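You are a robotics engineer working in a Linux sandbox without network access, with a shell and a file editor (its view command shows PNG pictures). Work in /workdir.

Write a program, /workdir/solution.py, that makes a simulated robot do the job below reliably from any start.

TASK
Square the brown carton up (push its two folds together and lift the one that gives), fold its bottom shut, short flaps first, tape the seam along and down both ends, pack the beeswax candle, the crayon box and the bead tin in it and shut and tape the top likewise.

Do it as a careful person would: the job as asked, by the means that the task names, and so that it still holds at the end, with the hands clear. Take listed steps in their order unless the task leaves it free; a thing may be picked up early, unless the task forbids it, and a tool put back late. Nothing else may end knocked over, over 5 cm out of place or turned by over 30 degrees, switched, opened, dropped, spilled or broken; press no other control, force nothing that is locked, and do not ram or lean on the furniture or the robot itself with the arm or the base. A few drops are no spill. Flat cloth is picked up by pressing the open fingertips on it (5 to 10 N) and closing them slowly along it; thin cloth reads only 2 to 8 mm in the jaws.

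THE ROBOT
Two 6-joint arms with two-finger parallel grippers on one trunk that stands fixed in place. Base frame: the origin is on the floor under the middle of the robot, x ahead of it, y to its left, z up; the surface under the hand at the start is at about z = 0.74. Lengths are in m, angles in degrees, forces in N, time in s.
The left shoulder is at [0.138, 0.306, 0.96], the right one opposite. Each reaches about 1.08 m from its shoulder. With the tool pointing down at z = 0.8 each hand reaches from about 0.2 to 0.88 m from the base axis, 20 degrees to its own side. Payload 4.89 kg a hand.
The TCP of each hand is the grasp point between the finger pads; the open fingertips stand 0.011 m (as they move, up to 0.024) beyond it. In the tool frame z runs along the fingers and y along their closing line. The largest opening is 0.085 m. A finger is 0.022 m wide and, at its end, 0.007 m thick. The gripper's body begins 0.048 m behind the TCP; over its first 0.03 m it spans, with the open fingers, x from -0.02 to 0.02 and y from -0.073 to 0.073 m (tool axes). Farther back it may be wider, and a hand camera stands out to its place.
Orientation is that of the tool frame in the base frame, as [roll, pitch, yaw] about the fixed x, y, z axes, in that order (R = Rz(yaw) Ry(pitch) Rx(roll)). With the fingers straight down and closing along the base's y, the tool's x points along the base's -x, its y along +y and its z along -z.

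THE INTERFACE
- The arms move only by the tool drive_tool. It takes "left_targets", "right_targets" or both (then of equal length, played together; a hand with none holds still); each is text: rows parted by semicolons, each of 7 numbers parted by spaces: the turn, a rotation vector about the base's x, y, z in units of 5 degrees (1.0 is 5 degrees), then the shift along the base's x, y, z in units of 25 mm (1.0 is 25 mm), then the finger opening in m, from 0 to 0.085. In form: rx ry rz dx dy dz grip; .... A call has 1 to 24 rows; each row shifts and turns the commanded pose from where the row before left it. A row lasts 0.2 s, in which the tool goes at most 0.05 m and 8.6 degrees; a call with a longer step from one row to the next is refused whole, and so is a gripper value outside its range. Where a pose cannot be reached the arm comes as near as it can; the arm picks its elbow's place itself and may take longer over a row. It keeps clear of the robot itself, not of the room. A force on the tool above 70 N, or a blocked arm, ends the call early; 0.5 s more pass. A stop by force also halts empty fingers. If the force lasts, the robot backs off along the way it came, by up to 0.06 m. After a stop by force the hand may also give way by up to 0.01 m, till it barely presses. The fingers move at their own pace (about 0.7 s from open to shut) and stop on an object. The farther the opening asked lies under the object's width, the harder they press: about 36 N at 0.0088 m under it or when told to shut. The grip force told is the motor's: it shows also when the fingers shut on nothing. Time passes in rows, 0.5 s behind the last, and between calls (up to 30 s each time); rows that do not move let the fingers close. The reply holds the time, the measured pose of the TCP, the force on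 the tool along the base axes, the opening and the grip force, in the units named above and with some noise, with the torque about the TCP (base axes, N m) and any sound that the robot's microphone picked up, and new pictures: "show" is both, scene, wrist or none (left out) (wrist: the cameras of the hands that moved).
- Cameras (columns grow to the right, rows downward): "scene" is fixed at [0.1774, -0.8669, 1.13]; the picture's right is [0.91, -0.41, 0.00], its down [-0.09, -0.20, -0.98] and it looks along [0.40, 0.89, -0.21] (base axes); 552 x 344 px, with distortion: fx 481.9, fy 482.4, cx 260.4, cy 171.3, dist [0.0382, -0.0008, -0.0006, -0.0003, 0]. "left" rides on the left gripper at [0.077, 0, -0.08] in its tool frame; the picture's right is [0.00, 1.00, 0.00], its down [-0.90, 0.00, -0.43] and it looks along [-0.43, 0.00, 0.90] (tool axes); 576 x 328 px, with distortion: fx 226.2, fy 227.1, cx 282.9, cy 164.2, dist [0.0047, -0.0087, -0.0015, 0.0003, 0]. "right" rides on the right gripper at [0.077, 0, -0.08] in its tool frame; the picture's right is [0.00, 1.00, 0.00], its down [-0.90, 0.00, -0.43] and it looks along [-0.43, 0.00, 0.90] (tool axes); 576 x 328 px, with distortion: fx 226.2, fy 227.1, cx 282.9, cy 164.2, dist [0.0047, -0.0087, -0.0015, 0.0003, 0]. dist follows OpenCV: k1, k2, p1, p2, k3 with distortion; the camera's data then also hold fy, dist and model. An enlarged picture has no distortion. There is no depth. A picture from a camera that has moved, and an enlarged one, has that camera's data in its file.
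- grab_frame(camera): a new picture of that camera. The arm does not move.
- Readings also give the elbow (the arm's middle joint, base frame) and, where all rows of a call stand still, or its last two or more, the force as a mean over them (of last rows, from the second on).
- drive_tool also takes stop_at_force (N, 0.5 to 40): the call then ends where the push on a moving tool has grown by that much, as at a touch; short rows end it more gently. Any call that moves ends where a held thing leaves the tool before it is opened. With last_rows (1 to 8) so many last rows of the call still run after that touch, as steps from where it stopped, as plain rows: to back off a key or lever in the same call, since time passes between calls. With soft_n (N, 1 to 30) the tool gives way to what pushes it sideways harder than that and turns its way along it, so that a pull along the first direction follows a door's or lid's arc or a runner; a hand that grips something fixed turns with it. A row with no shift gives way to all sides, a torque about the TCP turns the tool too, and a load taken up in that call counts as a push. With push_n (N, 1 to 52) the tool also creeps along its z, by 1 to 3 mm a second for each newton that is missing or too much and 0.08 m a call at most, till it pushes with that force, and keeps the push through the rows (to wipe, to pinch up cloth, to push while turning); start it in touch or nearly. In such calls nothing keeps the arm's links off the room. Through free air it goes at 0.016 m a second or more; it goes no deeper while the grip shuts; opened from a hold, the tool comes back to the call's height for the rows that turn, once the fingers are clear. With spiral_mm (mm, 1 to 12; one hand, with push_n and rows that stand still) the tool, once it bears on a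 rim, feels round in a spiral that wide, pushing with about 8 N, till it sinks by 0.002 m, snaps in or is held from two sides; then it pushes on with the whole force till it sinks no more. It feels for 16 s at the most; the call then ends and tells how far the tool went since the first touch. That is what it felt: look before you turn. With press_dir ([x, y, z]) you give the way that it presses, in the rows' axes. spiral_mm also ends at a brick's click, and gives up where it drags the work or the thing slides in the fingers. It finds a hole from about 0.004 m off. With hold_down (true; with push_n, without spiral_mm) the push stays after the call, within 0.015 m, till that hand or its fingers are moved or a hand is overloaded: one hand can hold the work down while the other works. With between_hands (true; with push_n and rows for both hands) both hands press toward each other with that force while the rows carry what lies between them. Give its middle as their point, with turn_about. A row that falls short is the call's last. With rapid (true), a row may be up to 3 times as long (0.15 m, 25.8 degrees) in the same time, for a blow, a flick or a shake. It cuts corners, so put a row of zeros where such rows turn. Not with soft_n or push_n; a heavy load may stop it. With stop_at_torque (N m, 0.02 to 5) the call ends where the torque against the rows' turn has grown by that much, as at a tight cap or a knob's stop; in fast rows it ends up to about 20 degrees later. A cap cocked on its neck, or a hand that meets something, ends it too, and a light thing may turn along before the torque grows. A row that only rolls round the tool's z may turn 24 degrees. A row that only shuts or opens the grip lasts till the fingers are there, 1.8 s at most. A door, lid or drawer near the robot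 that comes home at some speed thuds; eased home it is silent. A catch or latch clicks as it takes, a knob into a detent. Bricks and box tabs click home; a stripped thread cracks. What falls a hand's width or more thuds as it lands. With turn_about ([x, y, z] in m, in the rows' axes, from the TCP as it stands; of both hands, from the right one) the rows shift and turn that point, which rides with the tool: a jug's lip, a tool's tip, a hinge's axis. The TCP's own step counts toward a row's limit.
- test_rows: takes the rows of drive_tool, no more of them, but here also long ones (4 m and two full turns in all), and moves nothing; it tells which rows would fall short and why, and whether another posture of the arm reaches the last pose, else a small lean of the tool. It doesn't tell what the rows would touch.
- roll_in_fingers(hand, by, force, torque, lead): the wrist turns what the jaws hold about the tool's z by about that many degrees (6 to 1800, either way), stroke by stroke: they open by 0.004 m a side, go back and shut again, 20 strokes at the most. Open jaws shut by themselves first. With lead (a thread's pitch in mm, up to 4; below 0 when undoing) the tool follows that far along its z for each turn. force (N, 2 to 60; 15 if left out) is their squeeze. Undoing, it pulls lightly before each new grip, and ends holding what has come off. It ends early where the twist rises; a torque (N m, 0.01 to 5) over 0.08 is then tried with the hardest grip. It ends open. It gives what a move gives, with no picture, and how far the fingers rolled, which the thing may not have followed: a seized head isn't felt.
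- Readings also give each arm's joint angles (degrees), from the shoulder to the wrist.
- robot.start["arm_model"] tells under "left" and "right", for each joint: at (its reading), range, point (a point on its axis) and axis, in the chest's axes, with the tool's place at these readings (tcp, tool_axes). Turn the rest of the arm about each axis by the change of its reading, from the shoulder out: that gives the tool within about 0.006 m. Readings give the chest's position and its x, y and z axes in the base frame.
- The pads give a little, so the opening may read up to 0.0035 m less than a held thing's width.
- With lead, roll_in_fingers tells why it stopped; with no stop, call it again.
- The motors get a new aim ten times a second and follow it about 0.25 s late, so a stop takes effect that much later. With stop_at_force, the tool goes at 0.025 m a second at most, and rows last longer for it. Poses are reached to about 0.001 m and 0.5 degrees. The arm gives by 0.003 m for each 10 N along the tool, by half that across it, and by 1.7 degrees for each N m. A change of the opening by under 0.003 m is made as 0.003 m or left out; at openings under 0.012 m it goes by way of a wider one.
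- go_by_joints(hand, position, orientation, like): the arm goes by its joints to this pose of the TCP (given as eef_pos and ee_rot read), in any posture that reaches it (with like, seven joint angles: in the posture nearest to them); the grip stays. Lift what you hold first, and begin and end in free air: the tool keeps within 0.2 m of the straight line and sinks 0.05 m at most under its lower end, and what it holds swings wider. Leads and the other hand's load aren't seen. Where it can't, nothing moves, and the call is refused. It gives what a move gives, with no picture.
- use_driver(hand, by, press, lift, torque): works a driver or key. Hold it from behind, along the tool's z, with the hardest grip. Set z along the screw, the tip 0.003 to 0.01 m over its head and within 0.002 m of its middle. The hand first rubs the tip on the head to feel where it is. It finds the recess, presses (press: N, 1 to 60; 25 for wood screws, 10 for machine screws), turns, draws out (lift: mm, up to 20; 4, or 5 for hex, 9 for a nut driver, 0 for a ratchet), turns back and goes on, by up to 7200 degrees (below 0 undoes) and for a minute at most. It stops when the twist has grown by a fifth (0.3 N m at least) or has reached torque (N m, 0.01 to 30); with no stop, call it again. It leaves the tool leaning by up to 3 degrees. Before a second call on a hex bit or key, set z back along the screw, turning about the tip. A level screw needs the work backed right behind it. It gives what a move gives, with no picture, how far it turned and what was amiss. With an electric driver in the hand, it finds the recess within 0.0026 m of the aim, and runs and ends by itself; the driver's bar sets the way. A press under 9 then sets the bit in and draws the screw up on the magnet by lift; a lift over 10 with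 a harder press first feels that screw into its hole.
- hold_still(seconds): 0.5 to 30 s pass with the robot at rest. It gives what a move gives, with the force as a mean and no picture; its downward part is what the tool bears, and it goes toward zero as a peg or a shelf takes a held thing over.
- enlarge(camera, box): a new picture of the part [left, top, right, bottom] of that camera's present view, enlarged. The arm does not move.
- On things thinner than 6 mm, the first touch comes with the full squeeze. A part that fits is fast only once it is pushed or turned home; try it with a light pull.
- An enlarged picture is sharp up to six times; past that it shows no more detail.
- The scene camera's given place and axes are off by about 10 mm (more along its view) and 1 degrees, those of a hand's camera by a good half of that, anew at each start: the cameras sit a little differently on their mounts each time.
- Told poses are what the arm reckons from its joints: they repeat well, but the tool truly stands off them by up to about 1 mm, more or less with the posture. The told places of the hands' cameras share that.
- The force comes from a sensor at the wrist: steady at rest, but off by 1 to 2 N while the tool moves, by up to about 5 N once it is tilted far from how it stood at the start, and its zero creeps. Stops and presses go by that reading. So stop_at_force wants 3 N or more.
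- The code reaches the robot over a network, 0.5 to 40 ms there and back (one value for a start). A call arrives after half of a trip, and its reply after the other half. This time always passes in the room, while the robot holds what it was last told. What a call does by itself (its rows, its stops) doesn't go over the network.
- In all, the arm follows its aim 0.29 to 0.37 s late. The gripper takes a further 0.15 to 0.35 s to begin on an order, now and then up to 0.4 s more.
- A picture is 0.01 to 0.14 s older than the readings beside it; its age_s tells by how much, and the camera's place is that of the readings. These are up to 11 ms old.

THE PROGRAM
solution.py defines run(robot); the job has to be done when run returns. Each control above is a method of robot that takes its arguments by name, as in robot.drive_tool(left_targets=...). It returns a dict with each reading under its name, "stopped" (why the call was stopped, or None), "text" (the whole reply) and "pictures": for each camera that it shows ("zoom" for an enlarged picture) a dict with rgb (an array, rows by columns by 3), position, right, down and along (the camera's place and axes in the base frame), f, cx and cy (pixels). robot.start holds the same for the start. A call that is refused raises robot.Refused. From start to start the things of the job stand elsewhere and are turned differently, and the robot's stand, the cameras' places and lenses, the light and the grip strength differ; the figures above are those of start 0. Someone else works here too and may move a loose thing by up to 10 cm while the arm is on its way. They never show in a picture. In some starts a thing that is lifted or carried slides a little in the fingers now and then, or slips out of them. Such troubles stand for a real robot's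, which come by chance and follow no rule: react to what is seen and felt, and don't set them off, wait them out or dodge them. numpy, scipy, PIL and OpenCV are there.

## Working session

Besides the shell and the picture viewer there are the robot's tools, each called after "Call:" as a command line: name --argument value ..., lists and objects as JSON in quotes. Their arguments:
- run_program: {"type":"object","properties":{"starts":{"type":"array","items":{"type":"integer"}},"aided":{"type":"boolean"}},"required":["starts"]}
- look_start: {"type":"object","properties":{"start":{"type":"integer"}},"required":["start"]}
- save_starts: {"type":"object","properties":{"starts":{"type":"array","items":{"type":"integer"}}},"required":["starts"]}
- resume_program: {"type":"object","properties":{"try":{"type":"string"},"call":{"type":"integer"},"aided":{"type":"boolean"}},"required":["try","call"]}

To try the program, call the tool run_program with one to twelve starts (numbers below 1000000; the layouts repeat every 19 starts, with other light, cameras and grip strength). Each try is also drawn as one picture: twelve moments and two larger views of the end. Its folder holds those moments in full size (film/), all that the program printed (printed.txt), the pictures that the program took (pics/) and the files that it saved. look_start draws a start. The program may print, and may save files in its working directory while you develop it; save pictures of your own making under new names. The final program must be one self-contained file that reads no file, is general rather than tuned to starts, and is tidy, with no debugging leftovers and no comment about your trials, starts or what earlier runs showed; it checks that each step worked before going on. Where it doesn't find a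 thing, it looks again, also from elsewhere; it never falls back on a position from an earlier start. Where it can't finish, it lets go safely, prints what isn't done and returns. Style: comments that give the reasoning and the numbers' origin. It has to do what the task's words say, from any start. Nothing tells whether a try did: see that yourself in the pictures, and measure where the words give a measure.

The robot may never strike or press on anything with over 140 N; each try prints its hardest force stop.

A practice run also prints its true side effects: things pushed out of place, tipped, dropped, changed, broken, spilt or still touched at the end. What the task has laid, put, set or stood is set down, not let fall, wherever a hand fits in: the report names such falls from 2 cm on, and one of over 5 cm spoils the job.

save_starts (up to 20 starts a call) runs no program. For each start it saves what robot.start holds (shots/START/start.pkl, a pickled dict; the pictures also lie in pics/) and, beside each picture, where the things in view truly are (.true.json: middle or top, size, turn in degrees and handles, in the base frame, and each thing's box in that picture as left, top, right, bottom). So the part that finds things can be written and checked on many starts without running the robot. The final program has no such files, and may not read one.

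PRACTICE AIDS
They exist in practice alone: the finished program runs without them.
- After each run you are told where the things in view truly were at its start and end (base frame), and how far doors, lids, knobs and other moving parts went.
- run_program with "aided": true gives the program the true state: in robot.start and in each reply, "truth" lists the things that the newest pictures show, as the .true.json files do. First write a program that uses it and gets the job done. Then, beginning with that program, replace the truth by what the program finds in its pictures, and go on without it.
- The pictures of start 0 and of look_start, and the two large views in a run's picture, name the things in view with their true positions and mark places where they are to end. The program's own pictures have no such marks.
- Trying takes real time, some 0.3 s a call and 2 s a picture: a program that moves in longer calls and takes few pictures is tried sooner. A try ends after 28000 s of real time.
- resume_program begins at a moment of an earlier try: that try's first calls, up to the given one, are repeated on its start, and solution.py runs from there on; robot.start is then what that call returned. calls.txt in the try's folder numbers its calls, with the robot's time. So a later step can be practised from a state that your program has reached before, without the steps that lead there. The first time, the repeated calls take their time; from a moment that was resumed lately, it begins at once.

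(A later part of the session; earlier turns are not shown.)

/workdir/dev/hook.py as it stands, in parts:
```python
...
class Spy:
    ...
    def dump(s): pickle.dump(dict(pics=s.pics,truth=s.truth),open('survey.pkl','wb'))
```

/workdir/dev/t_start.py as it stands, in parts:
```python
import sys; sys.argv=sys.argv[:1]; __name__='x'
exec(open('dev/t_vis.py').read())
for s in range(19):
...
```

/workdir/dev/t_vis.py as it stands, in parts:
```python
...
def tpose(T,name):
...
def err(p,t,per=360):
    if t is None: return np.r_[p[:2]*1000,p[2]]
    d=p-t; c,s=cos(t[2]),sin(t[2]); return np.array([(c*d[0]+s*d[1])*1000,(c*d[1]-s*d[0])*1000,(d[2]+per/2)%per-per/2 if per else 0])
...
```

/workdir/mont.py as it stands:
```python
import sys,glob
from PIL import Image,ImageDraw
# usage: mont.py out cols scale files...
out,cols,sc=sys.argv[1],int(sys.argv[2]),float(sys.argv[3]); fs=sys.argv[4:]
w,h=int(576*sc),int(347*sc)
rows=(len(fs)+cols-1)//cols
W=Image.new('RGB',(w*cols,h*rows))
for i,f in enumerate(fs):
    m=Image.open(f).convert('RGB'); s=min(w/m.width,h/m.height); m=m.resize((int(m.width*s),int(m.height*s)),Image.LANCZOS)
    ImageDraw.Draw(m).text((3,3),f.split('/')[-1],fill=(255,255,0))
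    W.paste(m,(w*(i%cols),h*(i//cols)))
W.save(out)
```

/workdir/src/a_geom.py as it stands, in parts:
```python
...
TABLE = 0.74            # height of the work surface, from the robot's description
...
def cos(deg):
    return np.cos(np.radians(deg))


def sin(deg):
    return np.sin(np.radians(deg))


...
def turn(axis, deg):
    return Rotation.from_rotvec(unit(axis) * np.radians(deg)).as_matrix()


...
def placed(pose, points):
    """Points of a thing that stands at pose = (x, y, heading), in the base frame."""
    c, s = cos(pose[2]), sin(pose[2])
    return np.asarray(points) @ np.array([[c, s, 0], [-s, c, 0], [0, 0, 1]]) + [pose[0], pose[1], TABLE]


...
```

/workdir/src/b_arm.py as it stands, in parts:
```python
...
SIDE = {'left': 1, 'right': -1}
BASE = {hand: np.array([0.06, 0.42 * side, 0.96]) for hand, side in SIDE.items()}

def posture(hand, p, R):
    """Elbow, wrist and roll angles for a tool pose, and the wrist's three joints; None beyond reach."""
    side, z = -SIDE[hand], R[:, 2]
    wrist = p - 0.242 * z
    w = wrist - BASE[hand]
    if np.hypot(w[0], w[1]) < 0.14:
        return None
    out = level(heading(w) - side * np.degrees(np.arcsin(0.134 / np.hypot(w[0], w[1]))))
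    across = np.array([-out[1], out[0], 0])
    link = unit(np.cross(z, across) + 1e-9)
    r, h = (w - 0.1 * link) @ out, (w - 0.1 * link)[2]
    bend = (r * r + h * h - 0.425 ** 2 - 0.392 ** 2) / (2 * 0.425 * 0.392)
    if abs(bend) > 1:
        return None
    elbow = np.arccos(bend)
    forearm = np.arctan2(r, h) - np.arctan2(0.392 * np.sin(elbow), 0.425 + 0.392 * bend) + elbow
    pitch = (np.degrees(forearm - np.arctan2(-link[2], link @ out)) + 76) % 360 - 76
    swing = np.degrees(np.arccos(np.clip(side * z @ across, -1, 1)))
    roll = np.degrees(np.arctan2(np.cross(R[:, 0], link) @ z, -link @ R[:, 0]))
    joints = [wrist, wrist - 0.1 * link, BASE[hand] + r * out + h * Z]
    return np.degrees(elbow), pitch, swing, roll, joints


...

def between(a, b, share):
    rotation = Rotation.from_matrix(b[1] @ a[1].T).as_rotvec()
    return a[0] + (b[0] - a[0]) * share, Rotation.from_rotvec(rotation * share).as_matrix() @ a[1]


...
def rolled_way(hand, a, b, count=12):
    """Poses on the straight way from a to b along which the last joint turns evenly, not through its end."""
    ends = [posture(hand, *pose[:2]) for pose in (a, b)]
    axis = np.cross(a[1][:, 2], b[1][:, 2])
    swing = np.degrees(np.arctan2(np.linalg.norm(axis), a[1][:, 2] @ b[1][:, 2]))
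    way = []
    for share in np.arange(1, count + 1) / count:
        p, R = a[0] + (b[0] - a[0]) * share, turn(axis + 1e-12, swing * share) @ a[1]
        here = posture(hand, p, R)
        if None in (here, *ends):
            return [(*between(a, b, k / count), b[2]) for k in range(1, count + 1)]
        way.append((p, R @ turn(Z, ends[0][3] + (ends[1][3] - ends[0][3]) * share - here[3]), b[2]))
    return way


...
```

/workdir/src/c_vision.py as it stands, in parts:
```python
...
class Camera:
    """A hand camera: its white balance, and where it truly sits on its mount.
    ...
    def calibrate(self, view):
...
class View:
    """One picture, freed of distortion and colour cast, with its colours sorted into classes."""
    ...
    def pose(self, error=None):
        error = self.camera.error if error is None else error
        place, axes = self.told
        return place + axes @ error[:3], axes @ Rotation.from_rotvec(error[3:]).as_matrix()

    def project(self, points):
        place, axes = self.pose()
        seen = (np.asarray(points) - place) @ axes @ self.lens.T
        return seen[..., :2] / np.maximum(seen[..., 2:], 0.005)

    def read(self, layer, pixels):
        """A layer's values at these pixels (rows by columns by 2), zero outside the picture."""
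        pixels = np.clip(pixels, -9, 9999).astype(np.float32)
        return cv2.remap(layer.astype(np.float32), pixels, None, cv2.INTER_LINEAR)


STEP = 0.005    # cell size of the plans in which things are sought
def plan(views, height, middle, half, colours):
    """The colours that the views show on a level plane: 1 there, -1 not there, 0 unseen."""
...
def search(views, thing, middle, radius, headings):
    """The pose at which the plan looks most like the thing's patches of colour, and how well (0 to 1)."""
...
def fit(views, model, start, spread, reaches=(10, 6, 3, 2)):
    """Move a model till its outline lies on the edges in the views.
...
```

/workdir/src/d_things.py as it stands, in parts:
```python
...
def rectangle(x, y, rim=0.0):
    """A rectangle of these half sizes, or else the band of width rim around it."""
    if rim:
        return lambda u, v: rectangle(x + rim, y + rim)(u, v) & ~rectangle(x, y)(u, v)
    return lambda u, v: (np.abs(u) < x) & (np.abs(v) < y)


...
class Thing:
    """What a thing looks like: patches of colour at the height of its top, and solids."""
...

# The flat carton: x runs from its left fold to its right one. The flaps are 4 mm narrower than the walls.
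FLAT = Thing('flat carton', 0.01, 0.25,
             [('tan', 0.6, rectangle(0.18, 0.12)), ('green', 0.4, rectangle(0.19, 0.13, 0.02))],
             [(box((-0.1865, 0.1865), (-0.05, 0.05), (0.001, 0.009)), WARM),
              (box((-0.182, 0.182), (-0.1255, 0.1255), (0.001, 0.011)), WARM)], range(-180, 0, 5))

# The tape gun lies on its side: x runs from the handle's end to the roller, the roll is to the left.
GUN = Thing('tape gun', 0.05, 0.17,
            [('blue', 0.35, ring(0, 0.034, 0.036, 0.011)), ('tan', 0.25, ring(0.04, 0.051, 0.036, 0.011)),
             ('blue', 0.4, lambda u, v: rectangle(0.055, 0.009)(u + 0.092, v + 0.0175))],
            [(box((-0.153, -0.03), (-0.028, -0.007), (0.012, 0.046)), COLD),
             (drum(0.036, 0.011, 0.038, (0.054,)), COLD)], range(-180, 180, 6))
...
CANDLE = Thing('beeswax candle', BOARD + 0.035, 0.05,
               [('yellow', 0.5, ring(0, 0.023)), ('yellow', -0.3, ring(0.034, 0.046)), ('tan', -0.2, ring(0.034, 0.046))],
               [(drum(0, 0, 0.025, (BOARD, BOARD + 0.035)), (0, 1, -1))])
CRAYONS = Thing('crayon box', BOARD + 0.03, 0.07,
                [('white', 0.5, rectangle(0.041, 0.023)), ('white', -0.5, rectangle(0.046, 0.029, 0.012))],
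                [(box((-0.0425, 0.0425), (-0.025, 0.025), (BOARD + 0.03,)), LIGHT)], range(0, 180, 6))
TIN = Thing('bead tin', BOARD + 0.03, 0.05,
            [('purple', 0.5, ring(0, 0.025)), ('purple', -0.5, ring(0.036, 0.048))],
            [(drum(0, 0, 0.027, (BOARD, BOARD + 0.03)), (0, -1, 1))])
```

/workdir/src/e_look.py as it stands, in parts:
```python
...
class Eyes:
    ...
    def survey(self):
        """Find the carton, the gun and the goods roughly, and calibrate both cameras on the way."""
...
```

```bash
cd /workdir
cat > dev/t_all.py <<'EOF'
import sys,pickle,glob,time
exec(''.join(open('src/'+f).read() for f in ('a_geom.py','b_arm.py','c_vision.py','d_things.py')))
np.set_printoptions(precision=1,suppress=True,linewidth=170)
from PIL import Image
FILES={}
for f in sorted(glob.glob('runs/033_*/survey.pkl')+glob.glob('runs/03[45]_*/survey.pkl')):
    FILES[int(f.split('start')[1].split('/')[0])%19]=f
def load(L):
    import os
    D=pickle.load(open(FILES[L],'rb')); cams={}; V=[]
    for c in D['pics']:
        cam=cams.get(c['cam']) or Camera(c); cams[c['cam']]=cam
        v=View(c,cam); v.tag=c['tag']; v.hand=c['cam']; V.append(v)
    f=f'/tmp/cal{L}.pkl'
    if os.path.exists(f):
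        for k,e in pickle.load(open(f,'rb')).items(): cams[k].error=e
    else:
        for v in V: v.camera.calibrate(v)
        pickle.dump({k:c.error for k,c in cams.items()},open(f,'wb'))
    return D,V,cams
def topview(V,h=0,x=(0.1,1.25),y=(-0.9,0.8),s=0.003):
    xx,yy=np.meshgrid(np.arange(x[1],x[0],-s),np.arange(y[1],y[0],-s),indexing='ij')
    cells=np.dstack([xx,yy,np.full_like(xx,TABLE+h)]); tot=1e-3; acc=0
    for v in V:
        px=v.project(cells); w=v.read(v.free,px)*(0.4/np.linalg.norm(cells-v.pose()[0],axis=2))**6
        acc=acc+w[...,None]*v.read(v.rgb*150/v.light,px); tot=tot+w
    return np.uint8(np.clip(acc/tot[...,None],0,255))
if __name__=='__main__':
    for L in sorted(FILES):
        D,V,cams=load(L)
        m=topview(V).copy()
        for xv in (0.4,0.6,0.8,1.0): m[int((1.25-xv)/.003),::4]=(255,255,0)
        for yv in (-0.4,0,0.4): m[::4,int((0.8-yv)/.003)]=(255,255,0)
        Image.fromarray(m).save(f'/tmp/L{L:02d}.png')
        print(L,[np.r_[c.error[:3]*1000,np.degrees(c.error[3:])*10] for c in cams.values()])
EOF
time python dev/t_all.py && python mont.py m.png 3 1.0 /tmp/L0[0-8].png && python mont.py m2.png 3 1.0 /tmp/L09.png /tmp/L1*.png
```

```text
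0 [array([ 3.2,  1.9,  7.3,  0.1, -3.6, -4.8]), array([ 1.5, -0.4,  5.9, -4.1, -2.6,  6.8])]
1 [array([ 4.9,  7.6, -8.3, -4. , -2.2,  1.8]), array([ 3.6,  5.9, -4.4, -1.3, -3.1, -0.9])]
2 [array([ 6.7, -0.5, -2.1, -1.3,  0.4,  1.3]), array([ 0.5,  3.1,  7.9, -4.8,  5. , -3.7])]
3 [array([-4.9, -2.4,  6.9,  1. , -3.8, -3.9]), array([ 3. ,  1.8, -0.3,  2.7, -2.6, -0.7])]
4 [array([-5.8, -3. ,  3.5, -2.6,  6.9,  3.8]), array([ 1.5, -0.8,  8.5,  1.1, -3.2, -1.9])]
5 [array([3.8, 2.3, 2.3, 0.4, 1.3, 0.4]), array([ 0.5,  0.6, -3.8, -0.4,  2.3, -4.1])]
6 [array([-1.6,  2.3,  1.4, -0. , -4.3, -1.4]), array([  2.7,  -0.7, -15.2,  -1.2,  -0.9,   2.8])]
7 [array([ 5.1,  3.6, -0.5, -1.6,  4.7,  0.3]), array([  2.6,   1.3, -14. ,   0.6,  -2.8,  -1.5])]
8 [array([-2.9, -3.4, -4.6, -2.3, -7. , -2.8]), array([ 4.4, -2.9, 14.8,  0.7, -2.6,  1.1])]
9 [array([ -0.4,   2.8, -10.4,   4.2,  -2.1,  -4.9]), array([ 1. ,  6.7, -5.7,  3.2, -4.4, -0.4])]
10 [array([ 1.6, -1.8, 10.8, -4.8,  1.1, -1.6]), array([ 0.4,  5.7, -4.4, -4.9, -0.7,  1.5])]
11 [array([ 0.2, -2.5, -5.1,  3.5,  3.8,  2.6]), array([  1.4,   4.9, -21.7,  -1.6,   2.3,   1.7])]
12 [array([ 1.3, -1.6,  4.9, -4.6, -2.7,  5.5]), array([-3.2, -0.1, 21.2,  4.9,  2.5,  5.3])]
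13 [array([ 2. , -6.6,  2.9, -4.8, -2.4,  1.8]), array([ 0. , -4.7, -4.3, -2. , -2.7,  6.2])]
14 [array([ -4.2,   2.8, -13. ,   1.1,   3.4,   1.1]), array([ 0.6,  5.7,  0.9,  2.3, -2.7,  0.5])]
15 [array([-3.6,  2.1,  6. ,  0.7,  0.1, -0.8]), array([ 4.5,  5.6, -0.2,  1.7,  1.1,  1.4])]
16 [array([-1.3, -0.7, -1.9,  2.2, -1.1, -0.3]), array([  1.1,  -0.8, -12.3,   3. ,   1.5,   2.6])]
17 [array([ 3.1, -4.2, -8.9,  3.2,  1.8, -1.7]), array([-4.6,  2.7,  1.3,  6. , -0.3, -3.1])]
18 [array([ 1.9,  2.2, -5.3,  0.4, -8.2,  1.5]), array([-8.4, -1.2, -1.7, -1.7,  1.8,  1.1])]
real	1m10.975s
user	0m57.241s
sys	0m6.568s
```

View /workdir/m.png

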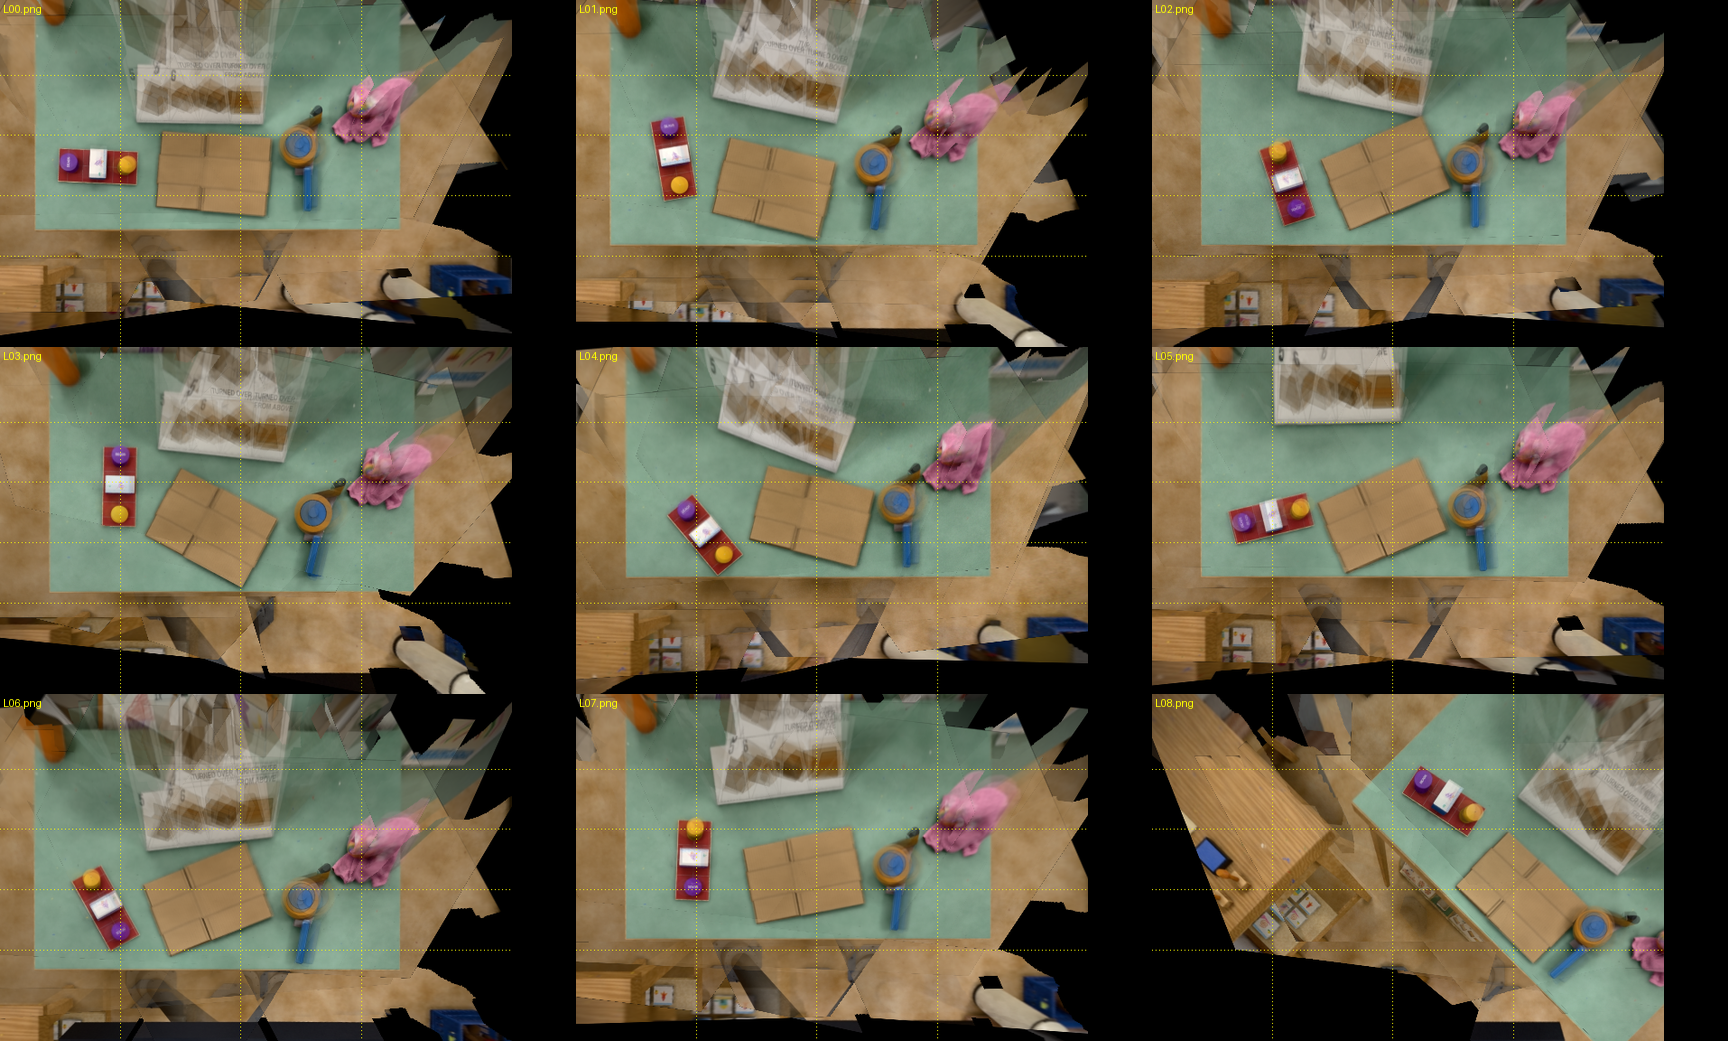

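View /workdir/m2.png

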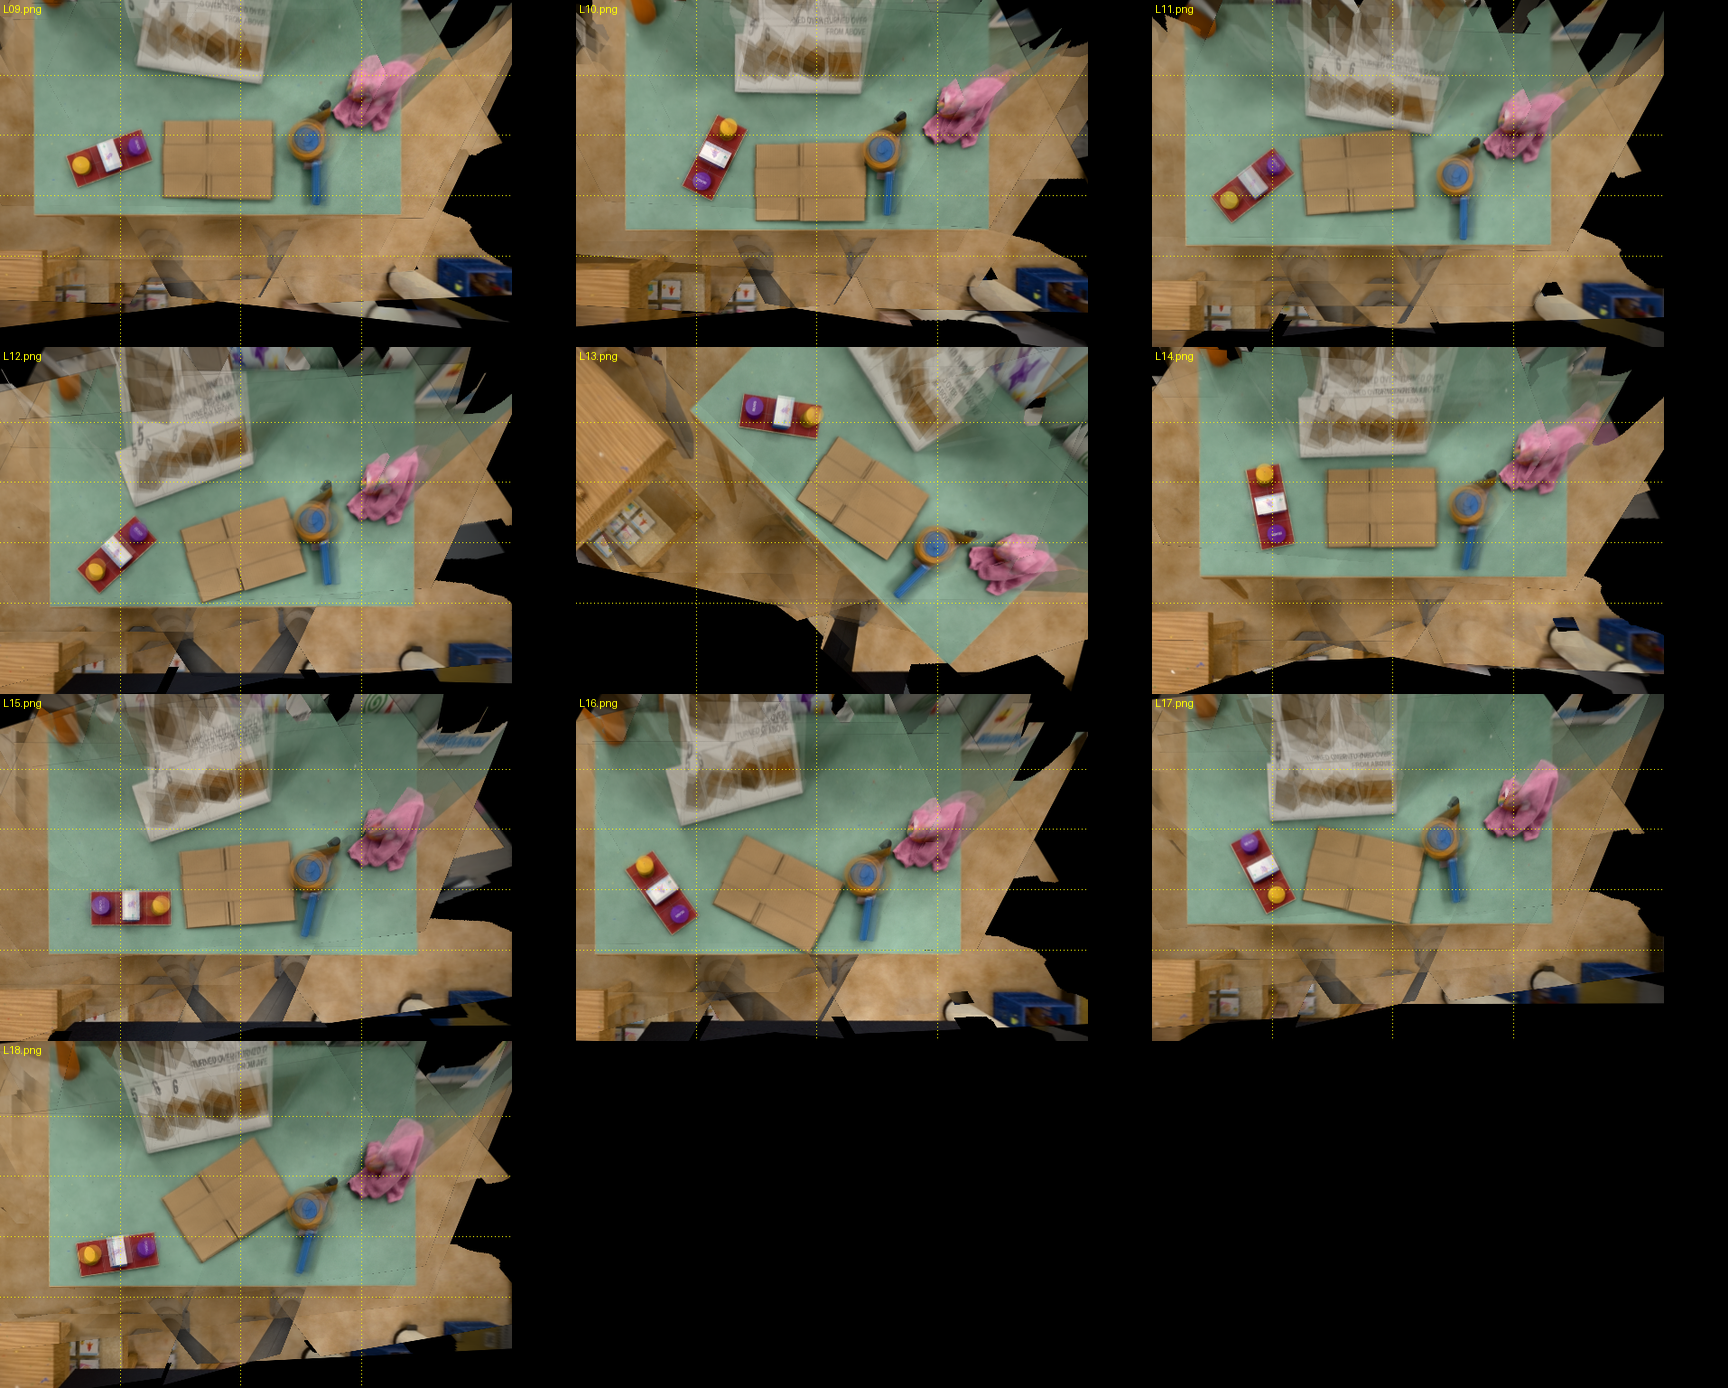

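```bash
cd /workdir && cat >> src/d_things.py <<'EOF'

# The leaflet's foot: x points to its back. It is an A3 sheet that leans back by 27 degrees.
LEAFLET = Thing('leaflet', 0.0, 0.27,
                [('white', 0.5, lambda u, v: rectangle(0.015, 0.205)(u - 0.018, v)),
                 ('white', -0.5, lambda u, v: rectangle(0.015, 0.205, 0.03)(u - 0.018, v) & (u < 0.02))],
                [], range(-80, 81, 4))
EOF
cat > src/f_room.py <<'EOF'


# ---------------------------------------------------------------- room to work

class Room:
    """The table as a map of what is free, and how easily the arms can take a pose over it."""
    LOW = 0.06      # the height of all that lies about: the gun is the thickest thing, 0.058

    def __init__(self, views, flat):
        # A spot is free if any one picture shows the table there, or if the carton lies on it.
        self.cells = plan([], 0, flat, 0.9, ())[0]
        free = np.zeros(self.cells.shape[:2], np.uint8)
        for view in views:
            free |= view.read(view.colour['green'] * view.free, view.project(self.cells)) > 0.6
        cv2.fillConvexPoly(free, cv2.convexHull(np.int32(self.index(placed(flat, FLAT_OUTLINE * 1.02)).round())), 1)
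        free = cv2.morphologyEx(free, cv2.MORPH_OPEN, np.ones((2, 2), np.uint8))
        free = cv2.morphologyEx(free, cv2.MORPH_CLOSE, np.ones((3, 3), np.uint8))
        labels = cv2.connectedComponents(free)[1]
        free = np.uint8(labels == labels[len(free) // 2, len(free) // 2])
        table = cv2.fillConvexPoly(np.zeros_like(free), cv2.convexHull(cv2.findNonZero(free)), 1)
        self.to_edge = self.distances(table)
        self.to_things = self.distances(free | (self.to_edge < 0.015))
        leaflet, score = search(views, LEAFLET, flat, 0.55, LEAFLET.headings)
        self.leaflet = leaflet if score > 0.45 else None

    @staticmethod
    def distances(inside):
        inside = np.uint8(inside)
        return STEP * (cv2.distanceTransform(inside, cv2.DIST_L2, 5) - cv2.distanceTransform(1 - inside, cv2.DIST_L2, 5))

    def index(self, points):
        return (points[:, :2] - self.cells[0, 0, :2]) / STEP

    def lookup(self, layer, points):
        column, row = np.clip(self.index(points).round().astype(int), 0, len(layer) - 1).T
        return layer[row, column]

    def clearance(self, points, radii=0.0):
        """The least gap between these balls and the things on the table."""
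        height = points[:, 2] - TABLE
        beside, above = self.lookup(self.to_things, points), height - self.LOW
        gaps = np.where(above > 0, np.hypot(np.maximum(beside, 0), above), beside)
        if self.leaflet is not None:
            u, v, _ = ((points - [*self.leaflet[:2], 0]) @ turn(Z, self.leaflet[2])).T
            out = np.array([sin(27) * height - cos(27) * u, np.abs(v) - 0.21, height - 0.265])
            gaps = np.minimum(gaps, np.linalg.norm(np.maximum(out, 0), axis=0) + np.minimum(out.max(axis=0), 0))
        return (gaps - radii).min()
EOF
cat >> src/d_things.py <<'EOF'
FLAT_OUTLINE = np.array([[x, y, 0] for x in np.linspace(-0.1865, 0.1865, 13) for y in np.linspace(-0.1255, 0.1255, 9)
                         if abs(x) > 0.18 or abs(y) > 0.12])
EOF
cat > dev/t_room.py <<'EOF'
exec(open('dev/t_all.py').read().split("if __name__")[0]); exec(open('src/f_room.py').read())
exec(open('dev/t_vis.py').read().split("if __name__")[0].split('linewidth=170)')[1])
R={}
for L in sorted(FILES):
    D,V,cams=load(L); P={}
    mid=np.array([.65,0,0])
    for th in (FLAT,GUN,TIN):
        p,s=search(V,th,mid,0.75,th.headings); P[th.name]=fit(V,th.model,p,[.02,.02,8])[0] if th is not TIN else p
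    for th in (CANDLE,CRAYONS):
        P[th.name]=search(V,th,P['bead tin'],0.22,th.headings)[0]
    t=time.time(); room=Room(V,P['flat carton'])
    print(L,'%.1fs'%(time.time()-t),np.round(room.leaflet*[1000,1000,1]),err(P['flat carton'],tpose(D['truth'],'flat carton'),180),err(P['tape gun'],tpose(D['truth'],'tape gun')))
    m=np.dstack([room.to_things<0,room.to_edge>0,(room.to_things>0)&(room.to_things<0.03)]).astype(np.uint8)*200
    for s in np.linspace(-.21,.21,50):
        c,r=room.index(placed(room.leaflet,[[0,s,0]]))[0].round().astype(int); m[r,c]=255
    Image.fromarray(m.transpose(1,0,2)[::-1,::-1][60:-60]).save(f'/tmp/R{L:02d}.png')
    R[L]=(room.__dict__,P)
pickle.dump(R,open('dev/rooms.pkl','wb'))
EOF
time python dev/t_room.py && python mont.py m.png 5 0.6 /tmp/R*.png
```

```text
0 0.6s [840. 131.   0.] [0.7 0.4 0.1] [ 1.8 -0.7  0.1]
1 0.6s [881. 143. -12.] [2.3 1.5 0.5] [ 2.9 -3.2 -0.2]
2 0.6s [903. 120. -12.] [1.2 0.3 0.4] [ 0.6 -0.1 -0.6]
3 0.5s [886.  64.  -4.] [-0.4  0.8  0.4] [ 1.1  0.6 -1. ]
4 0.5s [904. 137. -20.] [-0.5 -1.8  0.4] [ 1.5 -0.3 -0. ]
5 0.5s [998. 190.   0.] [3.4 3.  0.7] [ 3.5 -3.  -0.4]
6 0.5s [750. 105.   8.] [ 2.7 -0.9  0.2] [-0.5 -2.2 -1.3]
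7 0.5s [906. 124.   8.] [ 1.  -0.3  0.2] [ 1.9 -0.9 -0.1]
8 0.5s [ 780. -574.  -40.] [-0.2 -1.   0.3] [ 1.3 -1.7 -0.5]
9 0.4s [999. 141.  -8.] [2.  1.6 0.6] [ 3.3 -2.4 -0.3]
10 0.4s [940.  57.   0.] [ 1.  -0.7  0.1] [ 0.9  0.1 -0. ]
11 0.4s [835.  86.  -8.] [ 0.7 -0.4  0.3] [ 0.3 -0.1 -0.1]
12 0.4s [789. 153.  20.] [ 1.6 -0.5 -0.2] [ 1.2 -0.4 -0. ]
13 0.4s [1072. -214.  -56.] [-0.2 -1.8  0.3] [ 0.   0.5 -0.2]
14 0.4s [888. 105.   0.] [1.3 0.  0. ] [ 1.7 -1.3 -0.8]
15 0.4s [827.  91.  20.] [ 0.7  0.1 -0.1] [ 2.4 -2.8 -0.9]
16 0.4s [866. 244.  16.] [1.  1.2 0.5] [ 1.5 -0.8 -0.7]
17 0.4s [839. 193.   4.] [-0.7 -0.5  0.2] [ 1.4  0.4 -0.4]
18 0.4s [919. 105.  12.] [0.6 1.7 0.5] [ 1.7 -0.9 -0.8]
real	1m5.331s
user	1m4.393s
sys	0m1.522s
```

View /workdir/m.png

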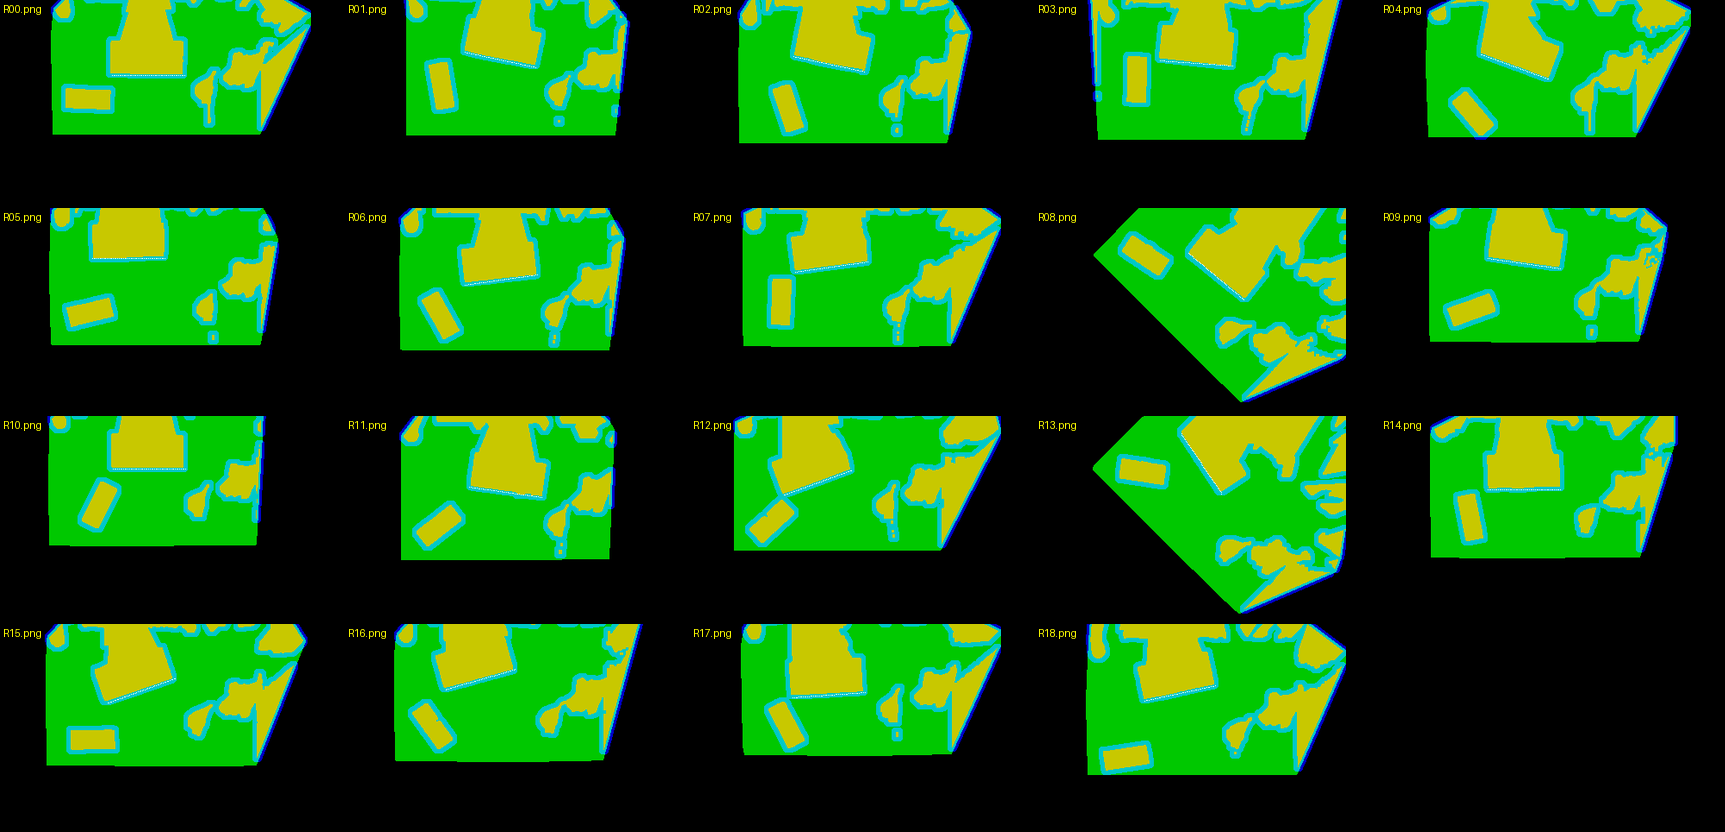

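```bash
cd /workdir && python - <<'EOF'
s=open('src/b_arm.py').read()
a=s.index('def posture'); b=s.index('def between')
s=s[:a]+'''def tip(opening):
    """How far the fingertips stand beyond the TCP; they swing forward as they shut."""
    return np.interp(opening, (0, 0.03, 0.05, 0.07, 0.085), (0.024, 0.0235, 0.021, 0.016, 0.011))


def posture(hand, p, R):
    """The arm at a tool pose, or at a stack of them.

    Returns how many degrees it keeps from its joints' ends, from full stretch and from a straight
    wrist (below 0: out of reach), the last joint's angle, and the joints' places from the wrist back.
    """
    def dot(a, b):
        return (a * b).sum(axis=-1)

    def flat_unit(angle):
        return np.stack([np.cos(angle), np.sin(angle), 0 * angle], axis=-1)

    side, x, z = -SIDE[hand], R[..., 0], R[..., 2]
    wrist = p - 0.242 * z
    w = wrist - BASE[hand]
    radius = np.hypot(w[..., 0], w[..., 1])
    pan = np.arctan2(w[..., 1], w[..., 0]) - side * np.arcsin(0.134 / np.maximum(radius, 0.134))
    out, across = flat_unit(pan), flat_unit(pan + np.pi / 2)
    link = np.cross(z, across) + 1e-9
    link /= np.linalg.norm(link, axis=-1, keepdims=True)
    r, h = dot(w - 0.1 * link, out), (w - 0.1 * link)[..., 2]
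    bend = (r * r + h * h - 0.425 ** 2 - 0.392 ** 2) / (2 * 0.425 * 0.392)
    elbow = np.arccos(np.clip(bend, -1, 1))
    shoulder = np.arctan2(r, h) - np.arctan2(0.392 * np.sin(elbow), 0.425 + 0.392 * np.cos(elbow))
    pitch = (np.degrees(shoulder + elbow - np.arctan2(-link[..., 2], dot(link, out))) + 76) % 360 - 76
    swing = np.degrees(np.arccos(np.clip(side * dot(z, across), -1, 1)))
    roll = np.degrees(np.arctan2(dot(np.cross(x, link), z), -dot(link, x)))
    elbow = np.degrees(elbow) - 100 * np.maximum(bend - 1, 0)
    spare = np.min([elbow - 10, 2 * (158 - elbow), 400 * (radius - 0.17), pitch + 60, 267 - pitch,
                    swing - 5, 175 - swing, 172 - np.abs(roll)], axis=0)
    root = BASE[hand] + side * 0.134 * across
    upper = 0.425 * (np.sin(shoulder)[..., None] * out + np.cos(shoulder)[..., None] * Z)
    return spare, roll, (wrist, wrist - 0.1 * link, wrist - 0.1 * link - side * 0.134 * across, root + upper, root)


def slack(hand, p, R):
    return posture(hand, p, R)[0]


'''+s[b:]
s=s.replace('''    ends = [posture(hand, *pose[:2]) for pose in (a, b)]
''','''    first, last = (posture(hand, *pose[:2])[1] for pose in (a, b))
''').replace('''        here = posture(hand, p, R)
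        if None in (here, *ends):
            return [(*between(a, b, k / count), b[2]) for k in range(1, count + 1)]
        way.append((p, R @ turn(Z, ends[0][3] + (ends[1][3] - ends[0][3]) * share - here[3]), b[2]))
''','''        way.append((p, R @ turn(Z, first + (last - first) * share - posture(hand, p, R)[1]), b[2]))
''')
open('src/b_arm.py','w').write(s)
EOF
python - <<'EOF'
import sys; sys.path.insert(0,'/workdir/dev')
exec(open('/workdir/src/a_geom.py').read()+open('/workdir/src/b_arm.py').read())
np.set_printoptions(precision=3,suppress=True)
for h,p,e,el in (('left',[0.4594,0.5288,1.0033],[180,0.1,-179.9],[-0.0001, 0.371, 1.378]),('right',[0.5611,0.0082,1.0733],[-179.9,0.1,180],[0.193, -0.3389, 1.3561])):
    print(posture(h,np.array(p),Rotation.from_euler('xyz',e,degrees=True).as_matrix()),el)
import pickle
st=pickle.load(open('/workdir/shots/0/start.pkl','rb'))
for k,v in st['arm_model']['right'].items(): print(k,v)
EOF
```

```text
(np.float64(75.3803187282636), np.float64(34.059983355670504), (array([0.459, 0.529, 1.245]), array([0.376, 0.473, 1.245]), array([0.301, 0.584, 1.245]), array([0.071, 0.266, 1.378]), array([0.135, 0.309, 0.96 ]))) [-0.0001, 0.371, 1.378]
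(np.float64(64.45878165324068), np.float64(28.835678017400664), (array([0.561, 0.009, 1.315]), array([ 0.473, -0.04 ,  1.315]), array([ 0.538, -0.157,  1.315]), array([ 0.132, -0.228,  1.356]), array([-0.005, -0.303,  0.96 ]))) [0.193, -0.3389, 1.3561]
at [28.84, 21.46, 0.0, 74.41, 95.88, 90.11, 28.81]
range [[-170.0, 170.0], [-95.0, 112.0], [0.0, 0.0], [2.0, 164.0], [-66.0, 273.0], [-170.0, 170.0], [-175.0, 175.0]]
point [[0.06, -0.42, 0.0], [-0.0066, -0.2991, 0.0], [-0.0066, -0.2991, 0.0], [0.1928, -0.3389, 0.3955], [0.5344, -0.1508, 0.3554], [0.4732, -0.0395, 0.3554], [0.5609, 0.0085, 0.2554]]
axis [[0.0, 0.0, 1.0], [-0.4824, 0.876, 0.0], [0.0, 0.0, 0.0], [-0.4824, 0.876, 0.0], [0.4824, -0.876, 0.0], [-0.876, -0.4824, -0.0001], [0.001, -0.0017, -1.0]]
slides [False, False, False, False, False, False, False]
tcp [0.561, 0.0083, 0.1134]
tool_axes [[-1.0, -0.0005, -0.001], [-0.0005, 1.0, -0.0017], [0.001, -0.0017, -1.0]]
```

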